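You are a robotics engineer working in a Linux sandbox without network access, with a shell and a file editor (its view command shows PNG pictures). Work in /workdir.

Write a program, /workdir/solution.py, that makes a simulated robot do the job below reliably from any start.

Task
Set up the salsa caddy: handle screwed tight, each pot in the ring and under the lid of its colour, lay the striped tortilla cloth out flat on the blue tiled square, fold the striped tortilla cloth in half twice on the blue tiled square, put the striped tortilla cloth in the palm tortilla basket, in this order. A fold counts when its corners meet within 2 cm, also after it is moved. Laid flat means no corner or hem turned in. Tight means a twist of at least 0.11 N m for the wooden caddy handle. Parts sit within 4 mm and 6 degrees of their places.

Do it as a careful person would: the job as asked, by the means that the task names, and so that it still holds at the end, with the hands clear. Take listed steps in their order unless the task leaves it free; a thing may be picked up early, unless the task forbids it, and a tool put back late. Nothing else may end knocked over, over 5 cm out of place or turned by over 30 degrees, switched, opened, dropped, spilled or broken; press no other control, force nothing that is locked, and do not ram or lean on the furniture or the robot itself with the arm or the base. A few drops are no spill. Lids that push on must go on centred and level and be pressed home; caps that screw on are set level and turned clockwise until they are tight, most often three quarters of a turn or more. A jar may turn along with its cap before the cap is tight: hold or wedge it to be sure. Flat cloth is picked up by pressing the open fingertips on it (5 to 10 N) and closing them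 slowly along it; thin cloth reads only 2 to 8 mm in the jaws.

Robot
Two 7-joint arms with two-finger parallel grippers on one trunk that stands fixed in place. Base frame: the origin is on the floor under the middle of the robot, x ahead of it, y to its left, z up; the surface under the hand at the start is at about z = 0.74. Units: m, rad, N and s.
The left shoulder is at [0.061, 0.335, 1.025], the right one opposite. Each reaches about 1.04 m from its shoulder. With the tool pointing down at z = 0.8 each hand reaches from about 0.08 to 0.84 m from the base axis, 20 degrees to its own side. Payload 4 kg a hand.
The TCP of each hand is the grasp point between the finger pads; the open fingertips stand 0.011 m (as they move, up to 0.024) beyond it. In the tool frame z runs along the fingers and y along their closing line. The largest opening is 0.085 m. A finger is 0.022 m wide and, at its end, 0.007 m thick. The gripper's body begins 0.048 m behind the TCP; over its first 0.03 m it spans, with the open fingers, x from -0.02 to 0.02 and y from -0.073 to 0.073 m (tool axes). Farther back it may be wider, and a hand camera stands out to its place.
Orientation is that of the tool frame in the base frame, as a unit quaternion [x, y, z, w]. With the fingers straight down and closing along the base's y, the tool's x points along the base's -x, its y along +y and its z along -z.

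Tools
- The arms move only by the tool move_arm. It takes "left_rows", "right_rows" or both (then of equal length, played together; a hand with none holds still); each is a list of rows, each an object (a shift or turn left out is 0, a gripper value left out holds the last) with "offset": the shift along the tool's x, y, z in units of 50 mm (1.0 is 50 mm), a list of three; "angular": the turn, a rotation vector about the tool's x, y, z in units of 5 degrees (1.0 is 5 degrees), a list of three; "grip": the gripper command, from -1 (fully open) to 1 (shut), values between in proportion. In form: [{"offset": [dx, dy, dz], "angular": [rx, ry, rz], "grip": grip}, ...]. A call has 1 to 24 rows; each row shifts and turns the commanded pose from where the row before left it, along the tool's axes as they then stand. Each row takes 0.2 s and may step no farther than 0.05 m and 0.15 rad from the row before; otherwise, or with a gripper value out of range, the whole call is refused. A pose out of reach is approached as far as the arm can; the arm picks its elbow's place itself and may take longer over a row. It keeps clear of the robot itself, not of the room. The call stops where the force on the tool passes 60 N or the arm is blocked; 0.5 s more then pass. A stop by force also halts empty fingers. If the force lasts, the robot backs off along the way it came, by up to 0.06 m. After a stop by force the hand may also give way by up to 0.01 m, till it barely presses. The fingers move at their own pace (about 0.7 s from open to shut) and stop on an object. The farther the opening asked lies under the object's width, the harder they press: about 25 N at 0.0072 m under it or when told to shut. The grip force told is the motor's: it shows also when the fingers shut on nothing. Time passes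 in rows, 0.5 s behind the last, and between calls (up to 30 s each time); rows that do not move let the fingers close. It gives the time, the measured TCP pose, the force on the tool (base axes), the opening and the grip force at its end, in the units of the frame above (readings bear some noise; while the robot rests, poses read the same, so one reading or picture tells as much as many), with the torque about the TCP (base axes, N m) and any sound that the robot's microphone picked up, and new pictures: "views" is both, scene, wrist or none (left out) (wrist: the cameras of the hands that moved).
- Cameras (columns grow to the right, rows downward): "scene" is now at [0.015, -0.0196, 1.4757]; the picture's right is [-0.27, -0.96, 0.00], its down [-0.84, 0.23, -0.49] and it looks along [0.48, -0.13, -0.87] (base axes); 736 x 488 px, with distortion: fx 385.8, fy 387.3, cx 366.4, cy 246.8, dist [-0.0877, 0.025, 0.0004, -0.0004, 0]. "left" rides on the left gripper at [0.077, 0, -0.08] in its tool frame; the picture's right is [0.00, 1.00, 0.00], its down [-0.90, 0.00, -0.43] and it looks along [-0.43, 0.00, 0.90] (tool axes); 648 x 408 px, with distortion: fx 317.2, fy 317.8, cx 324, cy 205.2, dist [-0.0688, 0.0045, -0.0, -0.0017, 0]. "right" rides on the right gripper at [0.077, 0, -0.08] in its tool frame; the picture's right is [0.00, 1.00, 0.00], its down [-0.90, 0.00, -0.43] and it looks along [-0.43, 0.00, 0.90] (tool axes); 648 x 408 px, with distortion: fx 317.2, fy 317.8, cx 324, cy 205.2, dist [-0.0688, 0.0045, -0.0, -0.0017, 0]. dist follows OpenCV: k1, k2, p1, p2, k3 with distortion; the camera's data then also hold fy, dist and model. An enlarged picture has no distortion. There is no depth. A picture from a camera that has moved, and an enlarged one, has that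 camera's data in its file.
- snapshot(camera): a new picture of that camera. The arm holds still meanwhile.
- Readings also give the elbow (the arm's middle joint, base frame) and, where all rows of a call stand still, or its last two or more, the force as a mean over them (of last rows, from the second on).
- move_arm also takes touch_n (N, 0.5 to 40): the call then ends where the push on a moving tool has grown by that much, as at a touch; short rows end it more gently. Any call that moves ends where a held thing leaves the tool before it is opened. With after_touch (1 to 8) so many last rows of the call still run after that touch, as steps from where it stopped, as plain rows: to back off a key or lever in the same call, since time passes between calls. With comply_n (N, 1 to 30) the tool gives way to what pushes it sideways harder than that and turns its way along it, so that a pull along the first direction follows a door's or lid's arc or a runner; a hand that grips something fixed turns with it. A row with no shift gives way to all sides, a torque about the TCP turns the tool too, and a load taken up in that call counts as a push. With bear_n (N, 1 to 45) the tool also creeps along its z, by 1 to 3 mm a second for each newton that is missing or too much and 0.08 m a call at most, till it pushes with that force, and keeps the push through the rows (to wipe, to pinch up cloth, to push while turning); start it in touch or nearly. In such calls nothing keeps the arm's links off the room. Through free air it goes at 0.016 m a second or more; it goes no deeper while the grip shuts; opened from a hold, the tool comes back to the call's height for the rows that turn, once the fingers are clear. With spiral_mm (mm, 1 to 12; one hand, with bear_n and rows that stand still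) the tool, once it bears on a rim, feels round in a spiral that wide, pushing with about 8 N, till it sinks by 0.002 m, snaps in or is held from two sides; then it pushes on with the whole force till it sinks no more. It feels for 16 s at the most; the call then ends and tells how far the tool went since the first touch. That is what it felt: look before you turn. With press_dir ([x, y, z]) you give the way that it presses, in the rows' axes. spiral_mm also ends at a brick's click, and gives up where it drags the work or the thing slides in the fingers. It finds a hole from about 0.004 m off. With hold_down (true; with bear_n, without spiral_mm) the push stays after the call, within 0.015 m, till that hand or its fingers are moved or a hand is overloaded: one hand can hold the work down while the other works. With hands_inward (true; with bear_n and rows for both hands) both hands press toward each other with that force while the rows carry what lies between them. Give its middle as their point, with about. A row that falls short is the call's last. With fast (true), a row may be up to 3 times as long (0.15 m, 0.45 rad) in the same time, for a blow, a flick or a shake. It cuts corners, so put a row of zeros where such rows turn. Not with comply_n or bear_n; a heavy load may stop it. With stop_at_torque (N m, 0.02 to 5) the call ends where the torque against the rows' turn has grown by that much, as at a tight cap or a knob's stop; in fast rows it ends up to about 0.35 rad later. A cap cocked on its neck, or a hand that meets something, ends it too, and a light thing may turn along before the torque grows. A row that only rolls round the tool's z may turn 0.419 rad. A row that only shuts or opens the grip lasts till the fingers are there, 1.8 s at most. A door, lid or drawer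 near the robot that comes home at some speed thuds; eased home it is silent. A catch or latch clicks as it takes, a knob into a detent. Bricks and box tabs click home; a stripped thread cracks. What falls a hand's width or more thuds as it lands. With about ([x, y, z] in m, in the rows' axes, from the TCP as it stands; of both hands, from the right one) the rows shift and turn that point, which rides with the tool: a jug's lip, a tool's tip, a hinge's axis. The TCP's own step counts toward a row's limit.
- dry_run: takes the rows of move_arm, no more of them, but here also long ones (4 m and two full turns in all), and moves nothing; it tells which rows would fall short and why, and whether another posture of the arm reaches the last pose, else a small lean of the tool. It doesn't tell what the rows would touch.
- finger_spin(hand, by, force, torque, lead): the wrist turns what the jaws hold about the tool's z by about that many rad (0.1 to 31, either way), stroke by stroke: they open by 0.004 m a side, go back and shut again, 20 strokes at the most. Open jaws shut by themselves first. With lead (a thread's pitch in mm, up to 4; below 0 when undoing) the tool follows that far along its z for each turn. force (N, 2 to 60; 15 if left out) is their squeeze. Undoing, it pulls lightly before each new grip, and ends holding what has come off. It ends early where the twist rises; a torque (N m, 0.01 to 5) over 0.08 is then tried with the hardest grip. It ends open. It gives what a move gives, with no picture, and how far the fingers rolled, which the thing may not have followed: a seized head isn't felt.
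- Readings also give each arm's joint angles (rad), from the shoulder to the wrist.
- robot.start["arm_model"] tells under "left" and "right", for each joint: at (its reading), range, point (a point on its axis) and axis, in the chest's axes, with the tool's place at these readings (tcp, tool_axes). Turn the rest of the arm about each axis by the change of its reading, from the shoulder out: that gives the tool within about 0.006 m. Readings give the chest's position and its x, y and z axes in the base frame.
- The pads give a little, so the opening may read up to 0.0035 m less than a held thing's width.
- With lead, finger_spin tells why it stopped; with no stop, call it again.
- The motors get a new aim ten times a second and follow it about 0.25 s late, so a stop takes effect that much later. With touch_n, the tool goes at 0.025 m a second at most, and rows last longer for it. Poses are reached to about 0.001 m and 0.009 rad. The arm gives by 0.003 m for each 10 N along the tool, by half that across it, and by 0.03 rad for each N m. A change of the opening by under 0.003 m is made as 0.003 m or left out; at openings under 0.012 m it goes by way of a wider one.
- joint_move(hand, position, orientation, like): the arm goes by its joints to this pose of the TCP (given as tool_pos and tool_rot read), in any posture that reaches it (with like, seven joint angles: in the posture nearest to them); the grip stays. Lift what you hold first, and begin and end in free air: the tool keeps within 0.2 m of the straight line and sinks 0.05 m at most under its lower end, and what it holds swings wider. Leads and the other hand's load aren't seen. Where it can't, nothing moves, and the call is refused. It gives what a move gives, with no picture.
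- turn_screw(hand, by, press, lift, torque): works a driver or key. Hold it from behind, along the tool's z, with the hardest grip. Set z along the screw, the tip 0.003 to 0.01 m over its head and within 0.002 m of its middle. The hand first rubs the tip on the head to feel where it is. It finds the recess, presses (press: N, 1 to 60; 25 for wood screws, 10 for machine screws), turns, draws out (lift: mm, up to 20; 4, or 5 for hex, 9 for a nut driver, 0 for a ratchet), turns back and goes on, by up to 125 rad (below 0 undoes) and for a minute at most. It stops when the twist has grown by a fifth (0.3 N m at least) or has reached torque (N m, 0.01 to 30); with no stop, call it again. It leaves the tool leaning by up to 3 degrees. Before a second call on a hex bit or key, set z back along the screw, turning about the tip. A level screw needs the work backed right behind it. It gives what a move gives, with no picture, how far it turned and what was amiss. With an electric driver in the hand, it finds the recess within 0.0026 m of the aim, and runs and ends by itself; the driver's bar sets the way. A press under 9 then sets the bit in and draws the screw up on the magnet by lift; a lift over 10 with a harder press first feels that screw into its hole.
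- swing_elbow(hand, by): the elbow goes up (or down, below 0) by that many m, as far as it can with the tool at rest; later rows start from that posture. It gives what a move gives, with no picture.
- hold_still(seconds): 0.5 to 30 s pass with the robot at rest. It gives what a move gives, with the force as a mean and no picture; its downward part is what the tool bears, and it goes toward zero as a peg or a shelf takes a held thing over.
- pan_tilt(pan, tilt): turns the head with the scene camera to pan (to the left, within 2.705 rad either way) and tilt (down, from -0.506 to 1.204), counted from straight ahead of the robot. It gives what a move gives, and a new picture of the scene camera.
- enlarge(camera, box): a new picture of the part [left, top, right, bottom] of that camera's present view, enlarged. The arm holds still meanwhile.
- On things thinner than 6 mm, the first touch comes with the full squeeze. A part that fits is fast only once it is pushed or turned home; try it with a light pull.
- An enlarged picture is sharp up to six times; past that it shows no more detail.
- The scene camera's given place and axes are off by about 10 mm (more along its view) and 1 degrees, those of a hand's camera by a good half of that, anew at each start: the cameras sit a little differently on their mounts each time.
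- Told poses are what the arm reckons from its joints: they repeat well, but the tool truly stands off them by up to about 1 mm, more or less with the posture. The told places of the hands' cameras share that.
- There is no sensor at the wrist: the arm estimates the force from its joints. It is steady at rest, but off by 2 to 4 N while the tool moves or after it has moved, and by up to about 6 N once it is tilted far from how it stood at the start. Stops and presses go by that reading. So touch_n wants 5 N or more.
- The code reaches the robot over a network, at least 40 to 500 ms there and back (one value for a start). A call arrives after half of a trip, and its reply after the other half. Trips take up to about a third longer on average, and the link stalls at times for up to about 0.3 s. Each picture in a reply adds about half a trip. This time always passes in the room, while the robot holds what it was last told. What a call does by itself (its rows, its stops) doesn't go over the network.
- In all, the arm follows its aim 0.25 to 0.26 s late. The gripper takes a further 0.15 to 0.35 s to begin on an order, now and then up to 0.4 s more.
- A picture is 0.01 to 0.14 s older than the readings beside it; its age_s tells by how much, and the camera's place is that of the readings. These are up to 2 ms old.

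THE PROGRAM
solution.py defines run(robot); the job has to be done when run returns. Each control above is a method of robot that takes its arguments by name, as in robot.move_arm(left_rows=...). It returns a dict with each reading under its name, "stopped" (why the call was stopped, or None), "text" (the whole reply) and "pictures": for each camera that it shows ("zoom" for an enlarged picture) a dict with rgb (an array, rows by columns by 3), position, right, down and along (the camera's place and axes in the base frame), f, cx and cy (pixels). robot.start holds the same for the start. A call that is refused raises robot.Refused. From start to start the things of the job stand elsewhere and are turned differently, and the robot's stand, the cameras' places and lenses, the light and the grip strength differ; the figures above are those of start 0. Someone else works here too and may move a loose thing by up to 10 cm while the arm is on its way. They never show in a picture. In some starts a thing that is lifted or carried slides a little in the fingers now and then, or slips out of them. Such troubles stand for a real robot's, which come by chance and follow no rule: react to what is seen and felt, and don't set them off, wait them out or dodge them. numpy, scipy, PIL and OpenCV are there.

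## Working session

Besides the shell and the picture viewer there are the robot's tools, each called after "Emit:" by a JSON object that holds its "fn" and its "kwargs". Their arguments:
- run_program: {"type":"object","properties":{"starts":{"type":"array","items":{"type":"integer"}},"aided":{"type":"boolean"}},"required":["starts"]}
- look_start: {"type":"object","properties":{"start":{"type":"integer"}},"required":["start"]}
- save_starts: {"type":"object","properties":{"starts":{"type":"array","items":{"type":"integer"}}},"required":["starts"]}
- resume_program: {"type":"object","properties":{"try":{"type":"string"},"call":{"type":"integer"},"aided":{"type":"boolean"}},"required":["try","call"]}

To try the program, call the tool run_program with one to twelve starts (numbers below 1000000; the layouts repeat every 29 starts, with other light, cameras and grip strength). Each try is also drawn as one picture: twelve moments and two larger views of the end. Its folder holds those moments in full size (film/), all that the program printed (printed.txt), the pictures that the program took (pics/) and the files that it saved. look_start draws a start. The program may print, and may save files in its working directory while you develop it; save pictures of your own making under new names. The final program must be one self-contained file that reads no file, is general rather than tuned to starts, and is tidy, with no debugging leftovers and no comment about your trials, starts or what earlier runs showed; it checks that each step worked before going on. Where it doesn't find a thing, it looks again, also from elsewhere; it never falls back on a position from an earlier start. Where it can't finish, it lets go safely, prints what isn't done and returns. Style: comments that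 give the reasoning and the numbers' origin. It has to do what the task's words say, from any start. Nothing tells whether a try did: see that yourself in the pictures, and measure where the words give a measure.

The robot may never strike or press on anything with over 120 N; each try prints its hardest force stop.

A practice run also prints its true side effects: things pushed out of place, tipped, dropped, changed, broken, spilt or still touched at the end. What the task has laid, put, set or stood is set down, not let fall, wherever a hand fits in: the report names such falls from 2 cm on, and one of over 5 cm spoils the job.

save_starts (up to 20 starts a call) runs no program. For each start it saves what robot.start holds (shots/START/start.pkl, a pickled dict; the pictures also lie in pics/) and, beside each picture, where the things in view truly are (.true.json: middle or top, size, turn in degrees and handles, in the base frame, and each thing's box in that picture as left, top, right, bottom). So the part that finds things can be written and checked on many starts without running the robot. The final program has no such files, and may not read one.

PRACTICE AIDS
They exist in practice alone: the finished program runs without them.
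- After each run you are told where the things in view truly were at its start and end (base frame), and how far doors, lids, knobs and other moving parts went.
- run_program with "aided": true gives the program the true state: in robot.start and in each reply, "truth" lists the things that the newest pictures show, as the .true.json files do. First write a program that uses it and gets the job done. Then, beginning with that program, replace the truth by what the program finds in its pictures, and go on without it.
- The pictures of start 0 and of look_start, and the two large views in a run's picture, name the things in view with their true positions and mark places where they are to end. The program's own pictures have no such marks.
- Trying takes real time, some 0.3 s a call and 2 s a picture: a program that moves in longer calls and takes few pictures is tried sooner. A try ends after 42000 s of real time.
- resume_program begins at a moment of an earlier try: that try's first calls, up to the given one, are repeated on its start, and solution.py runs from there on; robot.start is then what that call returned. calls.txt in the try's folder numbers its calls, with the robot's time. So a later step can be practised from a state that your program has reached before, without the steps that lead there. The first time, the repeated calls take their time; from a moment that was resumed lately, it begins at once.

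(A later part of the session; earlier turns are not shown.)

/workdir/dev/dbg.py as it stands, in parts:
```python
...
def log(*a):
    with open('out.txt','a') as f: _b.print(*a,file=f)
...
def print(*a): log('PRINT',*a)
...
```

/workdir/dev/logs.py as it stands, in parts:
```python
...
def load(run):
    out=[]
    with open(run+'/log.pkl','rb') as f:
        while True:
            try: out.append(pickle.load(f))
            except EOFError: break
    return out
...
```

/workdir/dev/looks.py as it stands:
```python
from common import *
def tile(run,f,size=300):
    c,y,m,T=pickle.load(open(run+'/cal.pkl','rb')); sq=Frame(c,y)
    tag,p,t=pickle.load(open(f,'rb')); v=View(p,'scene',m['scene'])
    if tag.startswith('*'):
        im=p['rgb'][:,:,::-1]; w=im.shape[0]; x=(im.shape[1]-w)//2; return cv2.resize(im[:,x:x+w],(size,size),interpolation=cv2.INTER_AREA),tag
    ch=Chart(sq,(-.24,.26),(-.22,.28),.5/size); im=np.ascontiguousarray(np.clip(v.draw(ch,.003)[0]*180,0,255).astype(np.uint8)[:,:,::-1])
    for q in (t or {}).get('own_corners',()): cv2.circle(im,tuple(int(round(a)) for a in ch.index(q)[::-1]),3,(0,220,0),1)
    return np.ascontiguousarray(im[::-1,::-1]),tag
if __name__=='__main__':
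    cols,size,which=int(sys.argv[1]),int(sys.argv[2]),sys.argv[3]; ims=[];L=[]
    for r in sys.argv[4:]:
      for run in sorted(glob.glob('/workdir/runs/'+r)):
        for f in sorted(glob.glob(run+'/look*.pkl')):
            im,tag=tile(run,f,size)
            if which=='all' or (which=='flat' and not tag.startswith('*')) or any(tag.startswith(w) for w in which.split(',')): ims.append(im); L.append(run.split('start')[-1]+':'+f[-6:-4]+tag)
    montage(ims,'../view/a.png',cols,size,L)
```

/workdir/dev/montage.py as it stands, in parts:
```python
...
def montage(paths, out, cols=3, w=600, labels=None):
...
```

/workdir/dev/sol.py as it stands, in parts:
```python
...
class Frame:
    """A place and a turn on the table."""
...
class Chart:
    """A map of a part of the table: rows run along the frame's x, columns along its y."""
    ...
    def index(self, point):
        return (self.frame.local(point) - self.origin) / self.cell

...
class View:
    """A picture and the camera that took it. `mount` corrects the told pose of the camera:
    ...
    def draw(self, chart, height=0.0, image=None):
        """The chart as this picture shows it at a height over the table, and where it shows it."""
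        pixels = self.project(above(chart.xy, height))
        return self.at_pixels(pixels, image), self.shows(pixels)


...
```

```bash
cd /workdir/dev; cat src/30_parts.py; python3 folds.py '093*' | cut -c1-260
```

```text
# ---------------------------------------------------------------- seeing the caddy's parts

COLOURS = ("red", "green", "white")
RIM = 0.029                 # pots, lids and rings all have a rim of this radius, to 1 mm
BASE_RADIUS = 0.098
PLATE = 0.018               # thickness of the stone base
# The circles (radius, height over the foot) that outline each part, measured in pictures. Of pots
# and rings only the top edge counts: their glazed walls mirror the table and have no clear outline.
PROFILE = {"pot": [(0.0286, 0.042)],
           "lid": [(0.0293, 0.008), (0.0293, 0.006), (0.007, 0.03)],
           "ring": [(0.0297, 0.012)],
           "handle": [(0.014, 0.0), (0.014, 0.112), (0.011, 0.12), (0.005, 0.124)]}
SEAT = {"ring": PLATE, "pot": PLATE, "lid": PLATE + 0.036}      # each foot's height; a lid's plug is 6 mm deep
RING_CIRCLE = 0.0643        # from the stud to the middle of each ring
BOARD = 0.008               # thickness of the prep board
UPRIGHT = (0.01, 0.01, 30, 1, 1)        # trust in a guess whose height and tilt are known


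def tint(rgb, colour):
    """How strongly each pixel has a part's colour: 0.25 to 0.8 on the part, 0 on the table."""
    red, green, blue = np.moveaxis(rgb, -1, 0)
    if colour == "red":
        strength = red - np.maximum(green, blue) - np.abs(green - blue)
    elif colour == "green":
        strength = 2 * (green - np.maximum(0.85 * red, 1.2 * blue))
    elif colour == "white":
        strength = rgb.min(axis=-1) - 0.7 * np.ptp(rgb, axis=-1) - 0.15
    elif colour == "grey":
        strength = 0.6 - 1.5 * np.ptp(rgb, axis=-1) / (rgb.max(axis=-1) + 0.05)
    else:       # brown: redder than the table, however dark, but yellower or darker than the red glaze
        redder = np.clip((0.75 * red - green) / (red + 0.1) * 6, 0, 0.7)
        strength = redder * np.clip((0.25 - tint(rgb, "red")) * 8, 0, 1) * (blue < green + 0.25 * (red - green))
    return np.maximum(strength, 0)


class Part:
    """A turned part: the middle of its foot and its axis. `support` is the share of its outline
    that the pictures bore out."""

    def __init__(self, kind, colour, foot, axis=UP, support=0.0):
        self.kind, self.colour, self.support = kind, colour, support
        self.foot, self.axis = np.array(foot, float), np.array(axis, float)

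    def __str__(self):
        return f"{self.colour} {self.kind}"

    @property
    def tilt(self):
        return np.linalg.norm(swing(UP, self.axis))

    def at(self, height):
        return self.foot + height * self.axis

    def points(self):
        circle = OUTWARD @ turned(swing(UP, self.axis))[:, :2].T
        return np.concatenate([self.at(height) + radius * circle for radius, height in PROFILE[self.kind]])

    def layer(self, view):
        """A picture in which this part is bright against what lies round it."""
        layer = tint(view.rgb, self.colour)
        if self.kind == "pot" and self.colour != "white":
            # Red salsa may reach the brim of either pot, and highlights on the brim have no colour.
            layer = np.maximum(layer, tint(view.rgb, "red")) + view.rgb[..., COLOURS.index(self.colour)] / 2
        return layer


OUTWARD = toward(np.arange(60) * 2 * np.pi / 60).T


def edges_near(view, layer, points, reach):
    """For each outward direction in the picture: which of the points lies farthest that way,
    the pixel within `reach` of it where the layer falls most steeply, and that pixel's weight
    (NaN where it can't be seen)."""
    pixels = view.project(points)
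    farthest = np.argmax(pixels @ OUTWARD.T, axis=0)
    steps = np.arange(-reach - 1.5, reach + 1.6, 0.25)
    probes = pixels[farthest, None] + steps[:, None] * OUTWARD[:, None]
    fall = -ndimage.gaussian_filter1d(view.at_pixels(probes, layer), 3.5, axis=1, order=1, mode="nearest")
    best = (np.arange(len(OUTWARD)), np.argmax(fall * np.exp(-0.5 * (steps / reach) ** 4), axis=1))
    weight = np.where(view.shows(probes).all(axis=1), np.clip(fall[best] / 0.015, 0, 1), np.nan)
    return farthest, probes[best], weight


def fit_part(views, guess, reaches=(0.007, 0.004, 0.003, 0.002), trust=(0.01, 0.01, 0.01, 0.002, 0.002)):
    """Fit a part's place and tilt to its outline in the views, searching ever closer. `trust`
    weighs the guess's x, y, z and two tilts against one point of the outline."""
    views = [view for view in views if view.shows(view.project(guess.points())).mean() > 0.4]
    if not views:
        return Part(guess.kind, guess.colour, guess.foot, guess.axis)
    layers = [guess.layer(view) for view in views]
    scales = [np.linalg.norm(guess.foot - view.pos) / view.focal[0] for view in views]      # m a pixel

    def part_of(x):
        return Part(guess.kind, guess.colour, x[:3], unit([x[3], x[4], 1]))

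    def misfit(x):
        points = part_of(x).points()
        return np.concatenate([np.sum((view.project(points[farthest]) - found) * OUTWARD, axis=1) * scale
                               for view, scale, (farthest, found, _) in zip(views, scales, edges)])

    def robust_misfit(x):
        capped = np.tanh(misfit(x) * 3 / reach) * reach / 3
        return np.concatenate([np.nan_to_num(weight) * capped, (x - start) * trust])

    start = x = np.concatenate([guess.foot, guess.axis[:2] / guess.axis[2]])
    for reach in reaches:
        edges = [edges_near(view, layer, part_of(x).points(), reach / scale)
                 for view, layer, scale in zip(views, layers, scales)]
        weight = np.concatenate([edge[2] for edge in edges])
        x = least_squares(robust_misfit, x, x_scale=[1, 1, 1, 30, 30], ftol=1e-3, method="lm").x
    part = part_of(x)
    part.support = np.nansum(weight * (np.abs(misfit(x)) < 0.001)) / max(np.isfinite(weight).sum(), 40)
    return part


def sweep(views, chart, colour, heights):
    """For each height, the mean over the views of a colour's strength on the chart."""
    layers = [tint(view.rgb, colour) for view in views]
    for height in heights:
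        drawn = [view.draw(chart, height, layer) for view, layer in zip(views, layers)]
        count = sum(seen.astype(np.float32) for _, seen in drawn)
        yield sum(layer * seen for layer, seen in drawn) / np.maximum(count, 1.5)


def find_rims(views, chart, colour):
    """Centres of the rims of one colour on a chart, the clearest first. A rim stands still from
    view to view, and so stays sharp in their mean, only in the plane of its own height."""
    reach = int(RIM / chart.cell) + 4
    radius = np.hypot(*np.mgrid[-reach:reach + 1, -reach:reach + 1]) * chart.cell
    inner, outer = np.abs(radius - RIM + 0.002) < 0.002, np.abs(radius - RIM - 0.0035) < 0.0025
    kernel = np.float32(inner / inner.sum() - outer / outer.sum())
    heights = np.arange(0.008, 0.07, 0.008)
    scores = [cv2.filter2D(np.minimum(mean, 0.6), -1, kernel) for mean in sweep(views, chart, colour, heights)]
    level, score = np.argmax(scores, axis=0), np.max(scores, axis=0)
    rims = []
    while len(rims) < 4 and score.max() > 0.1:      # true rims score 0.14 to 0.55
        peak = np.unravel_index(np.argmax(score), score.shape)
        rims.append(above(chart.xy[peak], heights[level[peak]]))
        score[np.linalg.norm(chart.xy - chart.xy[peak], axis=-1) < 1.7 * RIM] = 0
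    return rims


def fit_leaning(views, kind, colour, rim):
    """The pot or lid that has this rim. It may lean on the board's edge, so leaning guesses are
    tried too unless the level one fits well."""
    best = None
    for lean in [(0, 0), *0.3 * OUTWARD[::10]]:
        axis = unit([*lean, 1])
        part = fit_part(views, Part(kind, colour, rim - PROFILE[kind][0][1] * axis, axis))
        best = part if best is None or part.support > best.support else best
        if best.support > 0.8:
            break
    return best


def find_handle(views, chart):
    """The upright handle: the one place that is brown at every height, from every side."""
    score = np.mean(list(sweep(views, chart, "brown", (0.03, 0.06, 0.09, 0.12))), axis=0)
    score = cv2.GaussianBlur(score, (0, 0), 0.004 / chart.cell)
    return fit_part(views, Part("handle", "brown", above(chart.xy[np.unravel_index(np.argmax(score), score.shape)], BOARD)),
                    (0.012, 0.007, 0.004, 0.003, 0.002), (0.01, 0.01, 0.01, 1, 1))


def askew(part):
    """Whether a clearly seen pot or lid on the base misses the task's 4 mm and 6 degrees."""
    return part.support > 0.85 and (abs(part.foot[2] - TABLE - SEAT[part.kind]) > 0.004 or part.tilt > np.radians(6))


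def evened(rings, colour):
    """The rings' places, with that of one colour reckoned from the other two."""
    first, second = (ring for other, ring in rings.items() if other != colour)
    normal = np.cross(unit(second - first), UP)
    return {**rings, colour: (first + second) / 2 + 1.5 * RING_CIRCLE * normal * np.sign(normal @ (rings[colour] - first))}


class Layout:
    """Where the caddy's parts are, from a set of views. By colour, `tops` holds the topmost part at
    each ring and `rings` the middle of its floor; `loose` holds the other parts by (kind, colour).
    A lid on a pot has nearly the pot's outline, so `lidded` tells on which one was set."""

    def __init__(self, views, chart, lidded):
        rims = {colour: find_rims(views, chart, colour) for colour in COLOURS}
        # The base is where three rims, one of each colour, lie evenly round a middle.
        three = min(itertools.product(*rims.values()), key=unevenness, default=None)
        if three is None or unevenness(three) > 0.025:
            raise Trouble("the base's three rings were not seen")
        self.tops, self.loose = {}, {}
        for colour, on_base in zip(COLOURS, three):
            for rim in rims[colour]:
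                if rim is not on_base:
                    part = fit_leaning(views, "pot" if rim[2] > TABLE + 0.03 else "lid", colour, rim)
                    # Salsa up to the brim of another pot looks like a red rim too.
                    filling = colour == "red" and any(dist(rim, other) < 0.01 for other in rims["green"] + rims["white"])
                    if part.support > 0.45 and not (filling and part.support < 0.8):
                        self.loose.setdefault((part.kind, colour), part)
            kind = "ring" if on_base[2] < TABLE + 0.045 else "pot"      # their rims: 0.03 and 0.06 m high
            if kind == "pot" and colour in lidded and ("lid", colour) not in self.loose:
                kind = "lid"
            for later in list(SEAT)[list(SEAT).index(kind) + 1:]:
                if (later, colour) not in self.loose:
                    raise Trouble(f"the {colour} {later} was not seen")
            self.tops[colour] = (fit_part(views, Part(kind, colour, above(on_base, PLATE)), trust=UPRIGHT)
                                 if kind == "ring" else fit_leaning(views, kind, colour, on_base))
        self.handle = find_handle(views, chart)
        self.rings = {colour: above(top.at(PROFILE[top.kind][0][1]), PLATE) for colour, top in self.tops.items()}
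        # A part that sits askew or off centre hides its ring: it is the one without which the
        # rings lie best round the handle.
        colour = max(COLOURS, key=lambda colour: askew(self.tops[colour])
                     - dist(sum(evened(self.rings, colour).values()) / 3, self.handle.foot))
        top = self.tops[colour]
        if top.kind != "ring" and (askew(top) or unevenness(self.rings.values()) > 0.006):
            self.rings = evened(self.rings, colour)
            if top.support > 0.7:
                self.loose[top.kind, colour] = top
        self.stud = sum(self.rings.values()) / 3
        self.handle_on = dist(self.handle.foot, self.stud) < 0.008
        if not self.handle_on and self.handle.support < 0.3:
            raise Trouble("the handle was not seen standing")

    def obstacles(self, but):
        """(place, radius, height of the top) of the base and all pots and lids but one."""
        things = [(self.stud, BASE_RADIUS, PLATE + 0.014)]
        things += [(self.rings[colour], RIM, PLATE + 0.042) for colour, top in self.tops.items() if top.kind == "lid"]
        for part in [*self.tops.values(), *self.loose.values()]:
            if part is not but:
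                top = part.points()[:, 2].max() - TABLE
                things.append((part.at(0.03), RIM if top > 0.04 else RIM / 2, top))    # a low lid: its knob
        return things


def unevenness(three):
    """How far three points are from lying as the base's rings do."""
    return max(abs(dist(a, b) - np.sqrt(3) * RING_CIRCLE) for a, b in itertools.combinations(three, 2))


093:186 z 3 F1 295 a-b(277,104) d-c(275,108) | F2  10 a-b(  8,  6) d-c(  5, -5) ab-cd(  0,  2) [1.9, 2.9] | B  29 a-b(  4,  9) d-c( -2, 23) ab-cd( -1, 12)
093:187 z 6 F1 296 a-b(277,106) d-c(271,107)
093:189 z 7 F1 295 a-b(277,104) d-c(271,101) | F2  20 a-b( -2, -5) d-c( -4,-18) ab-cd( -3, -2) [2.2, 3.0]
093:191 z 4 F1 295 a-b(275,109) d-c(274,109)
093:192 z 3 F1 300 a-b(272,128) d-c(270,109)
093:192 z 2 F1 297 a-b(274,116) d-c(276,112) | F2 235 a-b( 45, 50) d-c(  7,  6) ab-cd( -8,-205) [2.0, 1.5]
093:193 z20 F1 294 a-b(269,112) d-c(270,117)
093:194 z 6 F1 296 a-b(279, 99) d-c(276,102)
093:195 z 3 F1 298 a-b(279,106) d-c(261,129)
093:196 z 9 F1 295 a-b(276,105) d-c(269,105) | F2  31 a-b(  7, 21) d-c( 15, 14) ab-cd(-12, -4) [2.1, 2.1]
093:197 z 3 F1 294 a-b(272,107) d-c(276,104) | F2  10 a-b(  5,  3) d-c(  5, -3) ab-cd( -3,  0) [2.3, 2.3] | B  24 a-b(  0,  7) d-c(-13,-15) ab-cd( -6, -8)
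```

```bash
cd /workdir/dev; grep -n -B8 -A4 "fingers met" ../runs/093_start190/out.txt | cut -c1-330 | sed -n 1,42p; cat folds.py
```

```text
133-NOTE closer green lid s0.94 t23/24 e[-0.8 -1.2 -0.7] green lid s1.00 t24/24 e[-0.6 -0.7 -0.9]
134-  #121 move_arm t=351.5 real=544  r[18] p=[0.2718, -0.3199, 0.8276] F=[-0.3, -3.2, 0.3] Mz=-0.06 o=0.0851 g=0.0 q7=1.998 e=[0.1959, -0.275, 1.4189]  
135-  #122 snapshot right
136-NOTE stands green lid s0.94 t24/24 e[-0.6 -0.7 -0.9] 1.0 0.0012
137-  #123 move_arm t=354.1 real=547  r[4] p=[0.2578, -0.3194, 0.8027] F=[0.7, -1.3, 0.9] Mz=0.06 o=0.0363 g=0.1 q7=2.077 e=[0.2221, -0.2761, 1.4101]  
138-  #124 move_arm t=355.6 real=549 {'touch_n': 8} r[5] p=[0.2606, -0.3195, 0.7977] F=[0.9, -1.4, 0.0] Mz=0.0 o=0.0363 g=0.1 q7=2.086 e=[0.23, -0.2769, 1.406] stopped in row 4 (right hand): the force on the tool changed by as much as was asked; the commanded pose now lies on the row's line, as far along as the tool got 
139-  #125 move_arm t=356.5 real=550  r[1] p=[0.2597, -0.3197, 0.7975] F=[0.7, -1.8, 0.3] Mz=0.12 o=0.0363 g=0.2 q7=2.087 e=[0.23, -0.2769, 1.406]  
140-  #126 move_arm t=358.5 real=553  r[7] p=[0.2595, -0.3201, 0.94] F=[-0.4, -1.7, -0.2] Mz=0.1 o=0.0363 g=0.1 q7=1.693 e=[0.015, -0.362, 1.442]  
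141:PRINT place: the fingers met something on the way to the green lid
142-  #127 move_arm t=362.3 real=557  r[15] p=[0.3292, -0.0192, 0.9736] F=[-0.2, -3.2, 0.3] Mz=0.15 o=0.0847 g=0.0 q7=-1.178 e=[0.1208, -0.2552, 1.434]  
143-  #128 snapshot right
144-  #129 move_arm t=364.3 real=560  r[5] p=[0.3095, -0.2213, 0.973] F=[1.6, -0.1, -0.6] Mz=0.02 o=0.0847 g=0.2 q7=-0.688 e=[0.0141, -0.3728, 1.4411]  
145-  #130 snapshot right
--
162-NOTE closer green lid s0.89 t14/15 e[-0.8 -0.3 -0.1] green lid s0.97 t15/15 e[-0.8 -0.  -0.7]
163-  #146 move_arm t=395.7 real=605  r[18] p=[0.2685, -0.3214, 0.8274] F=[0.2, -2.7, 0.6] Mz=0.12 o=0.0847 g=0.0 q7=2.087 e=[0.1979, -0.2831, 1.4191]  
164-  #147 snapshot right
165-NOTE stands green lid s0.89 t15/15 e[-0.8 -0.  -0.7] 1.0 0.0014
166-  #148 move_arm t=398.2 real=608  r[4] p=[0.2548, -0.322, 0.8028] F=[1.2, -3.3, 1.0] Mz=0.09 o=0.0363 g=0.1 q7=2.154 e=[0.226, -0.2818, 1.4089]  
167-  #149 move_arm t=399.6 real=610 {'touch_n': 8} r[5] p=[0.2567, -0.3217, 0.7998] F=[-0.1, -2.7, 0.4] Mz=0.03 o=0.0363 g=0.0 q7=2.162 e=[0.2299, -0.283, 1.4069] stopped in row 3 (right hand): the force on the tool changed by as much as was asked; the commanded pose now lies on the row's line, as far along as the tool got 
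168-  #150 move_arm t=400.5 real=611  r[1] p=[0.2567, -0.3217, 0.7998] F=[-0.2, -2.7, 0.5] Mz=0.04 o=0.0363 g=0.1 q7=2.162 e=[0.2299, -0.283, 1.4069]  
169-  #151 move_arm t=402.7 real=613  r[7] p=[0.2563, -0.322, 0.9397] F=[0.3, -0.6, -1.1] Mz=-0.18 o=0.0363 g=0.1 q7=1.705 e=[0.0102, -0.3629, 1.4411]  
170:PRINT place: the fingers met something on the way to the green lid
171-  #152 move_arm t=406.5 real=618  r[15] p=[0.3292, -0.0199, 0.9726] F=[-1.4, -1.5, -1.0] Mz=-0.04 o=0.0851 g=0.0 q7=-1.194 e=[0.1239, -0.2548, 1.434]  
172-  #153 snapshot right
173-  #154 move_arm t=408.6 real=621  r[5] p=[0.3096, -0.2206, 0.9733] F=[-0.4, -0.7, 0.8] Mz=0.04 o=0.0851 g=0.0 q7=-0.7 e=[0.0131, -0.3719, 1.441]  
174-  #155 snapshot right
--
191-NOTE closer green lid s0.89 t14/15 e[-1.3 -0.4 -0.3] green lid s0.99 t14/15 e[-1.1 -0.4 -1.2]
192-  #171 move_arm t=439.7 real=665  r[18] p=[0.2676, -0.323, 0.8266] F=[0.0, -1.4, 1.6] Mz=0.05 o=0.0851 g=0.0 q7=2.094 e=[0.201, -0.2802, 1.4178]  
193-  #172 snapshot right
194-NOTE stands green lid s0.89 t14/15 e[-1.1 -0.4 -1.2] 1.0 0.0013
195-  #173 move_arm t=442.0 real=669  r[4] p=[0.2553, -0.3232, 0.8027] F=[0.6, -2.4, -0.5] Mz=0.1 o=0.0361 g=0.1 q7=2.176 e=[0.2281, -0.2831, 1.4081]  
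196-  #174 move_arm t=443.3 real=671 {'touch_n': 8} r[5] p=[0.2567, -0.3223, 0.7993] F=[1.3, -0.8, 0.3] Mz=-0.07 o=0.0361 g=0.0 q7=2.183 e=[0.233, -0.283, 1.406] stopped in row 3 (right hand): the force on the tool changed by as much as was asked; the commanded pose now lies on the row's line, as far along as the tool got 
197-  #175 move_arm t=444.2 real=672  r[1] p=[0.2568, -0.3224, 0.7994] F=[1.2, -0.9, 0.3] Mz=-0.07 o=0.0361 g=0.0 q7=2.182 e=[0.233, -0.283, 1.406]  
198-  #176 move_arm t=446.4 real=674  r[7] p=[0.2554, -0.3226, 0.9408] F=[-0.5, -1.1, -0.5] Mz=0.01 o=0.0361 g=0.0 q7=1.681 e=[0.0069, -0.3658, 1.4411]  
199:PRINT place: the fingers met something on the way to the green lid
200-  #177 move_arm t=450.1 real=678  r[15] p=[0.3299, -0.0199, 0.9727] F=[0.1, -2.3, -1.0] Mz=-0.02 o=0.0851 g=0.1 q7=-1.18 e=[0.1229, -0.2559, 1.4342]  
201-  #178 snapshot right
202-  #179 move_arm t=452.1 real=681  r[5] p=[0.3089, -0.2211, 0.9726] F=[1.0, -1.5, 0.6] Mz=-0.07 o=0.0851 g=0.1 q7=-0.688 e=[0.0121, -0.3732, 1.4411]  
203-  #180 snapshot right
--
"""corners by layer: a far left, b far right, c near right, d near left of the flat cloth"""
import sys,glob,re,numpy as np
f=lambda v:'(%3d,%3d)'%tuple(np.round(v[:2]))
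for r in sys.argv[1:]:
  for run in sorted(glob.glob('/workdir/runs/'+r)):
    prev=None;pin=[];line='';order=None
    for l in open(run+'/out.txt'):
        if l.startswith('NOTE lifted'): pin=[round(x*1e3,1) for x in eval(re.search(r'\[.*?\]',l).group(0))]
        if l.startswith('NOTE look'):
            m=re.search(r'([\d.]+) (\[\[.*\]\])',l)
            if not m: continue
            o,c=float(m.group(1)),np.array(eval(m.group(2)))
            st=0 if o>.93 else 1 if .44<o<.58 and prev==0 else 2 if .2<o<.36 and prev==1 else 3 if prev==2 and c[:,1].mean()>200 else None
            if st==0:
                if line: print(line); line=''
                order=[np.argmax(c[:,:2]@d) for d in ((1,1),(1,-1),(-1,-1),(-1,1))]; flat=c[order]
            elif st:
                c=c[order]; D=np.linalg.norm(c[:,None]-c,axis=2)
                if st==1: line=run.split('/')[-1].replace('_start',':').ljust(8)+'z%2d F1 %2d a-b%s d-c%s'%(flat[:,2].max(),max(D[0,1],D[2,3]),f(c[0]-c[1]),f(c[3]-c[2]))
                else: line+=' | %s %3d a-b%s d-c%s ab-cd%s'%('F2' if st==2 else 'B',D.max(),f(c[0]-c[1]),f(c[3]-c[2]),f((c[0]+c[1]-c[2]-c[3])/2))+(' %s'%pin if st==2 else '')
            prev=st
    if line: print(line)
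```

```bash
cd /workdir/dev; python3 - <<'E'
import pickle,numpy as np
from scipy.spatial.transform import Rotation as R
np.set_printoptions(precision=3,suppress=True,linewidth=200)
f=open('../runs/093_start190/log.pkl','rb')
while True:
    try: n,name,r=pickle.load(f)
    except EOFError: break
    if n in (121,122,123,124,147,148,149):
        if 'right_tool_rot' in r:
            m=R.from_quat(r['right_tool_rot']).as_matrix(); print(n,r['right_tool_pos'],'x',m[:,0],'y',m[:,1],'z',m[:,2],r['right_joint angles'])
        for t in r.get('truth') or []:
            if 'green pot lid' in t['name']: print(n,t)
E
ls ../runs/093_start190/pics | sed -n '100,130p' | tr '\n' ' '; grep -n "122\b" ../runs/093_start190/calls.txt | head -3
```

```text
121 [0.2718, -0.3199, 0.8276] x [-0.268  0.963  0.003] y [ 0.95   0.265 -0.165] z [-0.159 -0.042 -0.986] [0.424, 0.349, 0.426, 2.414, -0.185, 0.579, 1.998]
121 {'name': 'green pot lid', 'centre': [0.276, -0.32, 0.762], 'size': [0.059, 0.059, 0.03], 'yaw': -172.0, 'tilt': 24, 'foot_top_z': [0.735, 0.789]}
122 {'name': 'green pot lid', 'centre': [0.276, -0.32, 0.762], 'size': [0.059, 0.059, 0.03], 'yaw': -172.0, 'tilt': 24, 'foot_top_z': [0.735, 0.789]}
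123 [0.2578, -0.3194, 0.8027] x [-0.277  0.961  0.009] y [ 0.948  0.275 -0.157] z [-0.153 -0.035 -0.988] [0.354, 0.412, 0.353, 2.487, -0.257, 0.435, 2.077]
123 {'name': 'green pot lid', 'centre': [0.27, -0.32, 0.76], 'size': [0.059, 0.059, 0.03], 'yaw': -172.0, 'tilt': 17, 'foot_top_z': [0.736, 0.784]}
124 [0.2606, -0.3195, 0.7977] x [-0.277  0.961  0.009] y [ 0.948  0.275 -0.157] z [-0.153 -0.035 -0.988] [0.337, 0.431, 0.333, 2.484, -0.269, 0.417, 2.086]
124 {'name': 'green pot lid', 'centre': [0.268, -0.321, 0.76], 'size': [0.059, 0.059, 0.03], 'yaw': -173.0, 'tilt': 15, 'foot_top_z': [0.737, 0.783]}
147 {'name': 'green pot lid', 'centre': [0.268, -0.321, 0.76], 'size': [0.059, 0.059, 0.03], 'yaw': -173.0, 'tilt': 15, 'foot_top_z': [0.737, 0.783]}
148 [0.2548, -0.322, 0.8028] x [-0.271  0.962  0.041] y [ 0.947  0.274 -0.168] z [-0.173 -0.007 -0.985] [0.318, 0.417, 0.36, 2.48, -0.297, 0.461, 2.154]
148 {'name': 'green pot lid', 'centre': [0.268, -0.321, 0.76], 'size': [0.059, 0.059, 0.03], 'yaw': -173.0, 'tilt': 15, 'foot_top_z': [0.737, 0.783]}
149 [0.2567, -0.3217, 0.7998] x [-0.269  0.962  0.04 ] y [ 0.948  0.272 -0.162] z [-0.167 -0.006 -0.986] [0.302, 0.426, 0.346, 2.482, -0.307, 0.443, 2.162]
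149 {'name': 'green pot lid', 'centre': [0.267, -0.322, 0.76], 'size': [0.059, 0.059, 0.03], 'yaw': -173.0, 'tilt': 15, 'foot_top_z': [0.737, 0.783]}
152_right.png 154_right.json 154_right.png 156_right.json 156_right.png 158_right.json 158_right.png 160_right.json 160_right.png 162_right.json 162_right.png 166_right.json 166_right.png 168_right.json 168_right.png 170_right.json 170_right.png 172_right.json 172_right.png 179_right.json 179_right.png 181_right.json 181_right.png 183_right.json 183_right.png 185_right.json 185_right.png 187_right.json 187_right.png 189_right.json 189_right.png 122:122 351.7 s snapshot
```

```bash
cd /workdir/dev; cat > folds.py <<'E'
"""corners of the flat cloth: a far left, b near left, c near right, d far right; fold 1 lays a on b, d on c"""
import sys,glob,re,numpy as np
f=lambda v:'(%3d,%3d,%3d)'%tuple(np.round(v[:3]))
for r in sys.argv[1:]:
  for run in sorted(glob.glob('/workdir/runs/'+r)):
    act=None;pin=[];order=None;c=None
    for l in open(run+'/out.txt'):
        if l.startswith(('NOTE lifted','NOTE pinch')): pin=[round(x*1e3,1) for x in eval(re.search(r'\[.*?\]',l).group(0))]
        if l.startswith('NOTE act F'):
            act=l.split()[2]
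            if act=='F1' and c is not None: order=[np.argmax(c[:,:2]@d) for d in ((1,1),(-1,1),(-1,-1),(1,-1))]
            skip=act=='F3'
        if l.startswith('NOTE look'):
            m=re.search(r'([\d.]+) (\[\[.*\]\])',l)
            if not m: continue
            c=np.array(eval(m.group(2)))
            if act and skip: skip=False; continue
            if act and order:
                k=c[order]; D=np.linalg.norm(k[:,None]-k,axis=2)
                g=max(D[0,1],D[2,3]) if act=='F1' or act=='F2x' else D.max()
                print(run.split('/')[-1].replace('_start',':').ljust(8),act.ljust(3),'%3d'%g,'a-b%s d-c%s'%(f(k[0]-k[1]),f(k[3]-k[2])),'b-c%s'%f(k[1]-k[2]) if act in('F2','F3','F3x') else ' '*16,pin,re.sub(r'[.\[\]]+( |$)',' ',l[10:l.index(m.group(0))]).replace('[','').replace('  ',' '))
            act=None
E
python3 folds.py '093*'; cat lk.py; cat pk.py
```

```text
093:186  F1    3 a-b(  3, -2,  0) d-c(  1,  2,  0)                  [1.6, 1.6] 7 open 0.49 sides 292 144 289 147 blunt 6 4 2 2 
093:186  F2   10 a-b(  1,  7,  0) d-c( -2, -4, -6) b-c(  5, -5, -7) [1.9, 2.9] 8 open 0.26 sides 153 152 148 140 blunt 3 9 4 3 
093:186  F3   29 a-b(  2,  5,  0) d-c( -4, 19, -6) b-c( -2, 23, -9) [3.2, 3.8] 10 open 0.26 sides 152 154 147 143 blunt 3 10 2 6 
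093:187  F1    9 a-b(  9,  2,  0) d-c(  3,  3, -6)                  [1.6, 1.6] 11 open 0.51 sides 299 147 294 147 blunt 4 5 2 1 
093:187  F2x  16 a-b( 16,  1,  0) d-c(  6,  3, -6)                  [2.0, 2.4] 12 open 0.50 sides 301 148 286 145 blunt 7 7 2 2 
093:187  F2   30 a-b(-16, -8,  1) d-c( -5,-16, -2) b-c( 14,  8, -4) [2.4, 2.4] 13 open 0.27 sides 160 158 149 142 blunt 2 11 6 2 
093:189  F1    7 a-b(  5,  3, -5) d-c( -1,  0, -4)                  [1.9, 1.9] 7 open 0.50 sides 296 147 294 145 blunt 6 5 3 0 
093:189  F2   20 a-b( -2,  5,  4) d-c( -4, -8, -4) b-c( -4,-18, -9) [2.2, 3.0] 8 open 0.27 sides 150 162 158 144 blunt 5 8 11 3 
093:191  F1    6 a-b(  3,  1, -6) d-c(  2,  1,  0)                  [2.1, 2.1] 7 open 0.50 sides 295 142 294 148 blunt 5 4 9 4 
093:191  F2x   7 a-b(  4,  2, -6) d-c(  2, -1,  0)                  [2.1, 2.4] 8 open 0.48 sides 284 143 293 145 blunt 2 3 7 6 
093:191  F2   22 a-b(-12,  1,  1) d-c(-11,-19,  2) b-c(  4, -7,  0) [2.1, 2.4] 9 open 0.26 sides 161 156 147 137 blunt 5 11 4 1 
093:192  F1   22 a-b( -7, -1, -1) d-c( -9,-20, -2)                  [2.0, 2.0] 11 open 0.51 sides 307 147 290 150 blunt 5 15 10 5 
093:192  F1    8 a-b( -5, -4,  0) d-c( -3, -8,  0)                  [1.5, 2.0] 14 open 0.51 sides 302 146 292 149 blunt 6 6 5 2 
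093:192  F2  235 a-b( 11,-183, -2) d-c(-27,-227,  0) b-c(  7,  6,  2) [2.0, 1.5] 15 open 0.34 sides 150 235 174 159 blunt 10 1 4 10 
093:193  F1    7 a-b(  5,  0, -1) d-c(  6,  5,  0)                  [1.7, 1.7] 8 open 0.50 sides 296 144 291 148 blunt 4 5 7 3 
093:193  F2x   4 a-b(  4,  0, -1) d-c( -1, -3,  0)                  [1.7, 2.4] 9 open 0.48 sides 290 144 280 148 blunt 7 6 6 2 
093:193  F2    5 a-b(  0,  2,  3) d-c(  1, -3,  0) b-c(  3,  0, -3) [2.9, 3.6] 10 open 0.26 sides 150 147 151 145 blunt 1 3 6 2 
093:193  F3    9 a-b(  0,  1,  3) d-c( -2, -3, -1) b-c(  0,  5, -3) [3.6, 1.9] 12 open 0.25 sides 148 151 142 145 blunt 3 3 8 2 
093:194  F1   12 a-b( 11,  0,  5) d-c(  8,  3, -3)                  [1.9, 1.9] 11 open 0.50 sides 297 146 292 146 blunt 7 5 2 2 
093:194  F2x  12 a-b( 11,  1,  5) d-c(  4,  1, -4)                  [1.9, 2.9] 12 open 0.49 sides 288 145 291 145 blunt 5 5 2 2 
093:194  F2   19 a-b(-16, -6, -2) d-c( -3, -4, -4) b-c( 12,  6,-10) [2.9, 3.6] 13 open 0.26 sides 156 152 149 142 blunt 2 8 3 2 
093:194  F3   45 a-b(  3, 22,  0) d-c(-20, -6, -3) b-c(-29,-34, -9) [2.9, 1.9] 15 open 0.25 sides 147 146 151 145 blunt 4 13 5 6 
093:195  F1   25 a-b(  4, -2, -2) d-c(-14, 21, -4)                  [2.0, 2.0] 10 open 0.50 sides 293 148 292 147 blunt 2 5 4 2 
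093:195  F2x  21 a-b(  2, -2, -2) d-c(-13, 16, -4)                  [2.0, 2.0] 11 open 0.49 sides 293 147 284 145 blunt 2 7 2 4 
093:195  F2   42 a-b(-18,-12,  0) d-c( -8, 20,-12) b-c( 16, 38,-12) [2.4, 2.0] 12 open 0.26 sides 156 163 146 138 blunt 2 16 11 3 
093:196  F1   11 a-b( 11,  3, -1) d-c(  4,  3,-10)                  [2.3, 2.1] 9 open 0.51 sides 303 147 291 148 blunt 5 7 2 1 
093:196  F2   31 a-b(-16,  0,  1) d-c( -8, -7, -9) b-c( 15, 14,-10) [2.1, 2.1] 10 open 0.27 sides 165 168 150 136 blunt 3 9 11 6 
093:197  F1    5 a-b( -4,  3, -3) d-c(  0,  0, -1)                  [2.0, 2.0] 8 open 0.49 sides 294 145 293 144 blunt 4 4 3 1 
093:197  F2   10 a-b( -3,  3,  0) d-c( -3, -3,  0) b-c(  5, -3, -7) [2.3, 2.3] 9 open 0.25 sides 154 145 148 144 blunt 4 4 4 5 
093:197  F3   24 a-b(  0,  3,  0) d-c(-13,-19,  8) b-c(-13,-15, -3) [2.9, 2.9] 11 open 0.25 sides 148 156 137 142 blunt 3 13 3 1 
"""lk.py COLS SIZE RUNPREFIX start:look,look ..."""
from looks import *
import re
def pinches(run):
    out={};k=0;last=''
    for l in open(run+'/out.txt'):
        if l.startswith('NOTE look'): k=int(l.split()[2])
        if l.startswith('  #'): last=l
        if l.startswith('NOTE pinch'): out.setdefault(k,[]).extend((eval(p),float(o)) for p,o in re.findall(r'p=(\[.*?\]).*? o=([-\d.e]+)',last))
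    return out
cols,size=int(sys.argv[1]),int(sys.argv[2]); ims=[];L=[]
for a in sys.argv[4:]:
    s,ks=a.split(':'); run=f'/workdir/runs/{sys.argv[3]}_start{s}' if sys.argv[3]!='-' else glob.glob(f'/workdir/runs/{s}*')[0]; P=pinches(run)
    c,y,m,T=pickle.load(open(run+'/cal.pkl','rb')); sq=Frame(c,y)
    if '-' in ks: ks=','.join(map(str,range(int(ks.split('-')[0]),int(ks.split('-')[1])+1)))
    for k in ks.split(','):
        if not os.path.exists(f'{run}/look{int(k):02d}.pkl'): continue
        tag,p,t=pickle.load(open(f'{run}/look{int(k):02d}.pkl','rb'))
        if tag=='*': ims.append(tile(run,f'{run}/look{int(k):02d}.pkl',size)[0]); L.append(f'{s}:{k}'); continue
        v=View(p,'scene',m['scene']); ch=Chart(sq,(-.19,.19),(-.19,.19),.38/size)
        im=np.ascontiguousarray(np.clip(v.draw(ch,.003)[0]*170,0,255).astype(np.uint8)[:size,:size,::-1][::-1,::-1])
        px=lambda q:tuple(size-1-int(round(a)) for a in ch.index(q)[::-1])
        for i,q in enumerate(t['own_corners'] if t else ()):
            col=(0,160,0) if q[2]<.7425 else (255,0,0); cv2.circle(im,px(q),2,col,1); cv2.putText(im,'ABCD'[i],px(q),0,.45,col,1)
        for q,o in P.get(int(k),()): cv2.drawMarker(im,px(q),(0,0,0),cv2.MARKER_CROSS,10,1)
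        ims.append(im); L.append(f"{s}:{k} {t['lies_open'] if t else ''} "+' '.join('%.1f'%(o*1e3) for q,o in P.get(int(k),())))
montage(ims,'../view/a.png',cols,size,L)
"""pk.py RUNNO start:peekindex,... : crops of the peek pictures"""
import sys,glob,re,cv2,numpy as np
from common import montage
ims=[];L=[]
for a in sys.argv[3:]:
    s,ks=a.split(':'); run=f'/workdir/runs/{sys.argv[2]}_start{s}'
    lines=open(run+'/out.txt').read().split('\n')
    n=0; idx=[]
    for l in lines:
        if re.match(r'  #\d+ snapshot left',l): n+=1
        if l.startswith('PEEK'): idx.append(n)
    pics=sorted(p for p in glob.glob(run+'/pics/*_left.*') if not p.endswith('json'))
    off=len(pics)-n
    for k in ks.split(','):
        im=cv2.imread(pics[off+idx[int(k)]-1]); ims.append(cv2.resize(im[130:408,185:463],(470,470),interpolation=cv2.INTER_CUBIC)); L.append(f'{s}:{k}')
montage(ims,'../view/a.png',int(sys.argv[1]),470,L)
```

```bash
cd /workdir/dev; cat > lz.py <<'E'
"""lz.py COLS SIZE RUNPREFIX start:look,.. : close crops round the cloth"""
from looks import *
cols,size=int(sys.argv[1]),int(sys.argv[2]); ims=[];L=[]
for a in sys.argv[4:]:
    s,ks=a.split(':'); run=glob.glob(f'/workdir/runs/{sys.argv[3]}_start{s}')[0]
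    c,y,m,T=pickle.load(open(run+'/cal.pkl','rb')); sq=Frame(c,y)
    for k in ks.split(','):
        if not os.path.exists(f'{run}/look{int(k):02d}.pkl'): continue
        tag,p,t=pickle.load(open(f'{run}/look{int(k):02d}.pkl','rb'))
        cam='left' if tag=='*' else 'scene'
        r=.11 if t['lies_open']<.3 else .19
        v=View(p,cam,m[cam]); ch=Chart(Frame(t['centre'],y),(-r,r),(-r,r),2*r/size)
        im=np.ascontiguousarray(np.clip(v.draw(ch,.008 if tag=='*' else .004)[0]*170,0,255).astype(np.uint8)[:size,:size,::-1][::-1,::-1])
        px=lambda q:tuple(size-1-int(round(a)) for a in ch.index(q)[::-1])
        for i,q in enumerate(t['own_corners']):
            col=(255,0,0); cv2.circle(im,px(q),2,col,1); cv2.putText(im,'%d'%round((q[2]-.74)*1e3),px(q),0,.4,col,1)
        ims.append(im); L.append(f"{s}:{k}")
montage(ims,'../view/a.png',cols,size,L)
E
python3 lz.py 4 390 093 186:8,10 197:9,11 194:13,15 193:10,12 187:13 189:8 191:9 196:10
```

```text
(no output)
```

View /workdir/view/a.png

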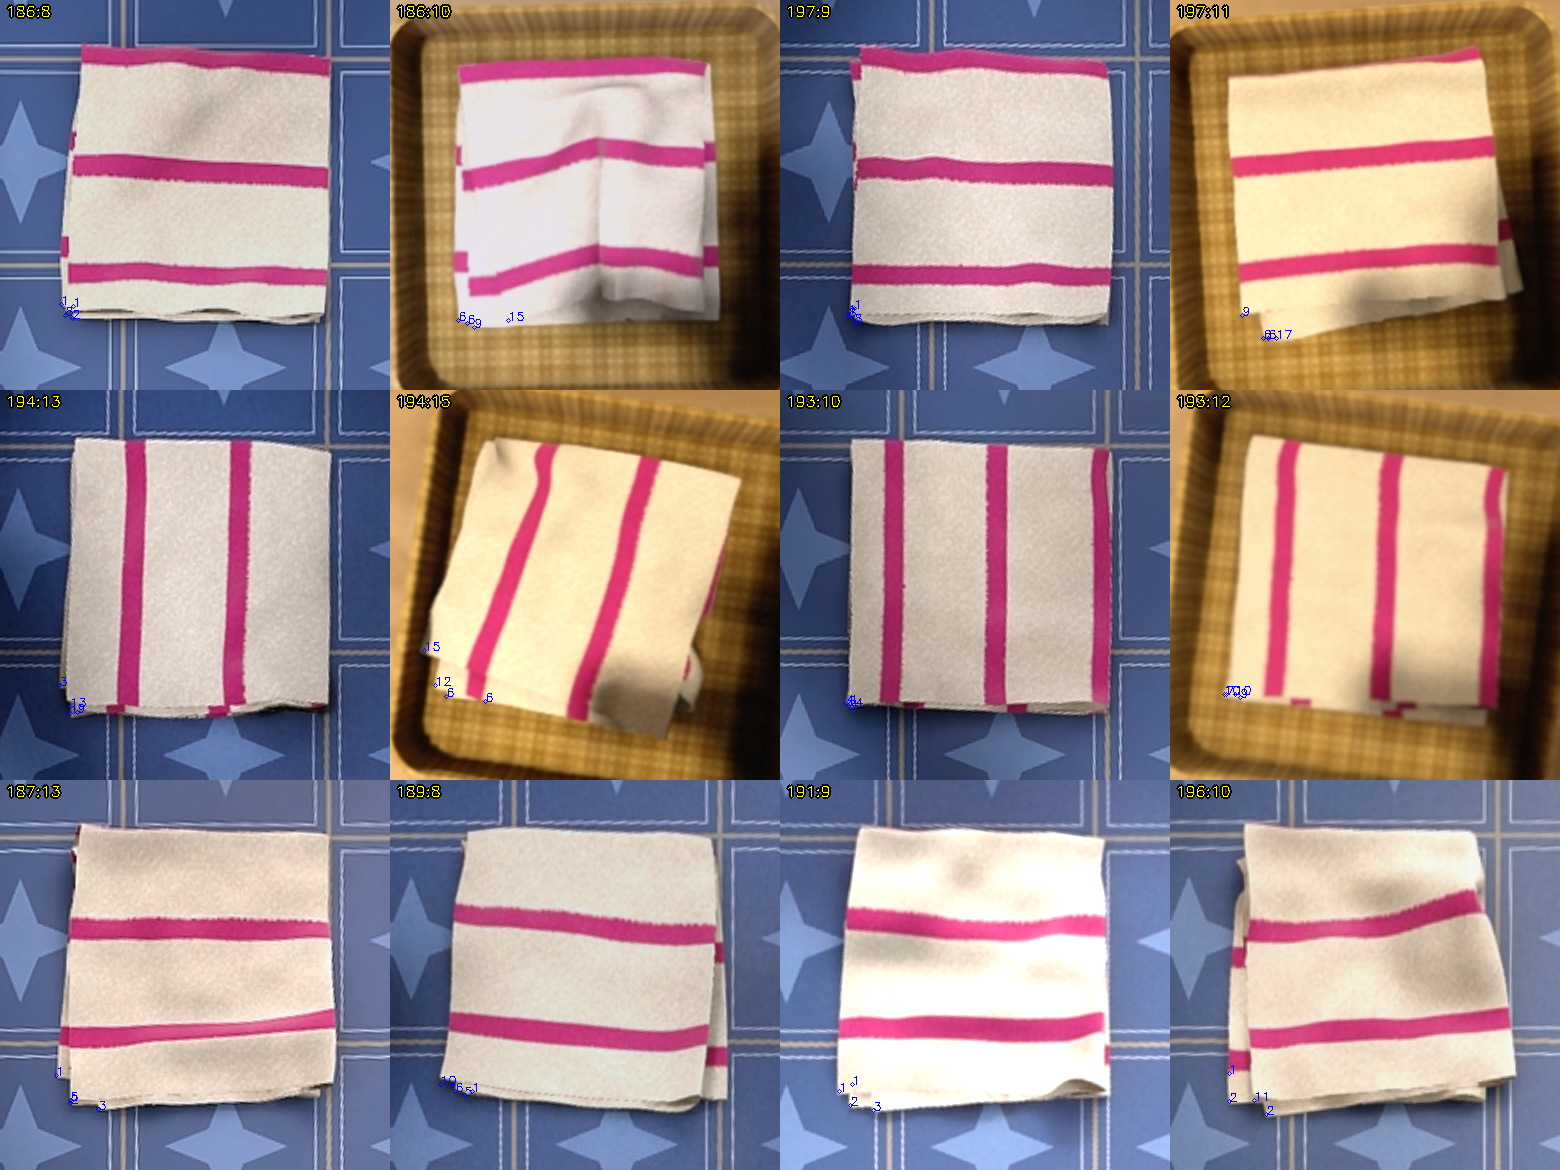

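```bash
cd /workdir/dev; for s in 186 197 194 193 187 189 191 196; do echo "== $s"; grep -E "^PEEK|^NOTE act F|^NOTE look" ../runs/093_start$s/out.txt | sed -n '/act F1/,$p' | head -13 | sed -E 's/NOTE look ([0-9]+) open ([0-9.]+).*\] ([0-9.]+) \[\[/look \1 [[/' | tr -d ' ' | tr '\n' ' ' | sed 's/PEEK/\n  P/g; s/NOTEact/\n  /g' | cut -c1-130; echo; done
```

```text
== 186

  F1 look7[[111,91,1],[-166,-13,1],[-167,-15,1],[108,93,1]] 
  P[[93,87,1],[-147,-4,1],[-149,-6,1],[91,88,1]] 
  P[[-234,89,41],[-238,84,38],[-265,91,46],[-237,76,37]] 
  F2 look8[[-82,93,1],[-90,87,2],[-88,91,8],[-83,86,1]] 
  P[[-88,89,1],[-95,81,3],[-85,87,9],[-89,83,1]] 
  P[[-210,403,59],[-215,388,58],[-232,368,71],[-210,396,56]] 
  F3 look9[[-154,402,6],[-158,393,9],[-154,374,15],[-156,397,6]] look10[[-154,402,6],[-158,393,9],[-154,374,15],[-156,397,6]] 

== 197

  F1 look8[[105,93,1],[-167,-14,6],[-167,-14,7],[109,90,4]] 
  P[[96,81,2],[-146,-6,5],[-146,-6,6],[99,78,4]] 
  P[[-240,94,34],[-255,97,33],[-267,105,44],[-237,91,39]] 
  F2 look9[[-88,105,1],[-93,102,8],[-90,105,8],[-85,102,1]] 
  P[[-85,102,1],[-90,97,9],[-84,102,7],[-82,100,1]] 
  P[[-206,373,58],[-220,372,60],[-222,388,81],[-200,372,57]] 
  F3 look10[[-150,386,6],[-150,379,17],[-137,398,9],[-150,383,6]] look11[[-150,386,6],[-150,379,17],[-137,398,9],[-150,383,6]] 

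== 194

  F1 look11[[-169,-15,8],[-161,-12,5],[118,87,6],[107,87,1]] 
  F2x look12[[-164,-13,9],[-160,-12,5],[116,85,7],[105,84,2]] 
  P[[-146,-16,7],[-144,-17,5],[94,79,6],[79,74,1]] 
  P[[-271,85,40],[-261,77,32],[-236,80,31],[-247,87,48]] 
  F2 look13[[-91,87,13],[-94,83,9],[-95,87,1],[-79,93,3]] 
  P[[-83,90,11],[-89,84,9],[-90,88,1],[-74,94,2]] 
  P[[-251,440,108],[-197,430,63],[-181,433,61],[-181,411,63]] 
  F3 look14[[-101,437,15],[-121,431,12],[-127,425,6],[-130,403,6]] look15[[-101,437,15],[-121,431,12],[-127,425,6],[-130,403,6]] 

== 193

  F1 look8[[105,93,1],[100,93,2],[-170,-24,1],[-164,-19,1]] 
  F2x look9[[102,89,1],[98,89,2],[-165,-22,1],[-166,-25,1]] 
  P[[84,89,1],[78,88,3],[-150,-19,1],[-150,-21,1]] 
  P[[-256,80,34],[-246,82,34],[-255,78,37],[-255,77,32]] 
  F2 look10[[-89,89,4],[-89,87,1],[-92,87,4],[-91,84,4]] 
  P[[-91,87,4],[-90,86,1],[-90,85,5],[-93,81,4]] 
  P[[-191,395,60],[-181,396,61],[-188,398,65],[-189,391,59]] 
  F3 look11[[-129,389,10],[-129,388,7],[-129,383,10],[-131,380,9]] look12[[-129,389,10],[-129,388,7],[-129,383,10],[-131,380,9]] 

== 187

  F1 look11[[-168,-15,7],[103,92,1],[112,94,1],[-165,-12,1]] 
  F2x look12[[-165,-10,7],[104,89,1],[120,90,1],[-159,-7,1]] 
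  P[[-144,2,7],[84,83,1],[104,85,1],[-138,4,1]] 
  P[[-274,81,38],[-245,83,46],[-250,78,25],[-264,73,26]] 
  F2 look13[[-92,88,5],[-78,96,1],[-94,88,2],[-97,72,3]] look14[[-92,88,5],[-78,96,1],[-94,88,2],[-97,72,3]] look15[[-154,71,1],[1

== 189

  F1 look7[[-164,-11,5],[107,90,6],[112,93,1],[-165,-11,1]] 
  P[[-143,-2,5],[85,83,5],[91,86,1],[-148,-8,1]] 
  P[[-266,85,41],[-219,77,40],[-243,83,29],[-239,66,31]] 
  F2 look8[[-85,99,10],[-89,81,1],[-91,86,5],[-89,91,6]] look9[[-85,99,10],[-89,81,1],[-91,86,5],[-89,91,6]] look10[[-144,82,3],[1

== 191

  F1 look7[[-169,-15,1],[105,94,7],[108,95,1],[-167,-14,1]] 
  F2x look8[[-167,-13,1],[93,97,7],[97,99,1],[-165,-14,1]] 
  P[[-145,-10,1],[59,83,8],[83,91,1],[-151,-21,1]] 
  P[[-263,83,40],[-233,64,36],[-249,75,28],[-262,71,29]] 
  F2 look9[[-87,87,1],[-83,80,1],[-95,81,2],[-98,68,3]] look10[[-87,87,1],[-83,80,1],[-95,81,2],[-98,68,3]] look11[[-141,75,1],[12

== 196

  F1 look9[[-169,-16,11],[100,89,7],[111,92,6],[-165,-13,1]] 
  P[[-151,-8,9],[67,80,5],[93,85,5],[-151,-10,1]] 
  P[[-281,63,42],[-236,75,45],[-242,75,26],[-253,54,24]] 
  F2 look10[[-94,79,11],[-79,93,1],[-95,93,2],[-102,72,2]] look11[[-94,79,11],[-79,93,1],[-95,93,2],[-102,72,2]] look12[[-117,67,1
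```

```bash
cd /workdir/dev; python3 pk.py 4 093 186:2,3,4,5 197:2,3,4,5 194:3,4,5,6; ls ../runs/093_start186/film | head -20
```

```text
00_0s.png
01_18s.png
02_55s.png
03_91s.png
04_114s.png
05_211s.png
06_344s.png
07_432s.png
08_540s.png
09_663s.png
10_868s.png
11_1030s.pngTraceback (most recent call last):
  File "/workdir/dev/pk.py", line 15, in <module>
    im=cv2.imread(pics[off+idx[int(k)]-1]); ims.append(cv2.resize(im[130:408,185:463],(470,470),interpolation=cv2.INTER_CUBIC)); L.append(f'{s}:{k}')
                           ~~~^^^^^^^^
IndexError: list index out of range
```

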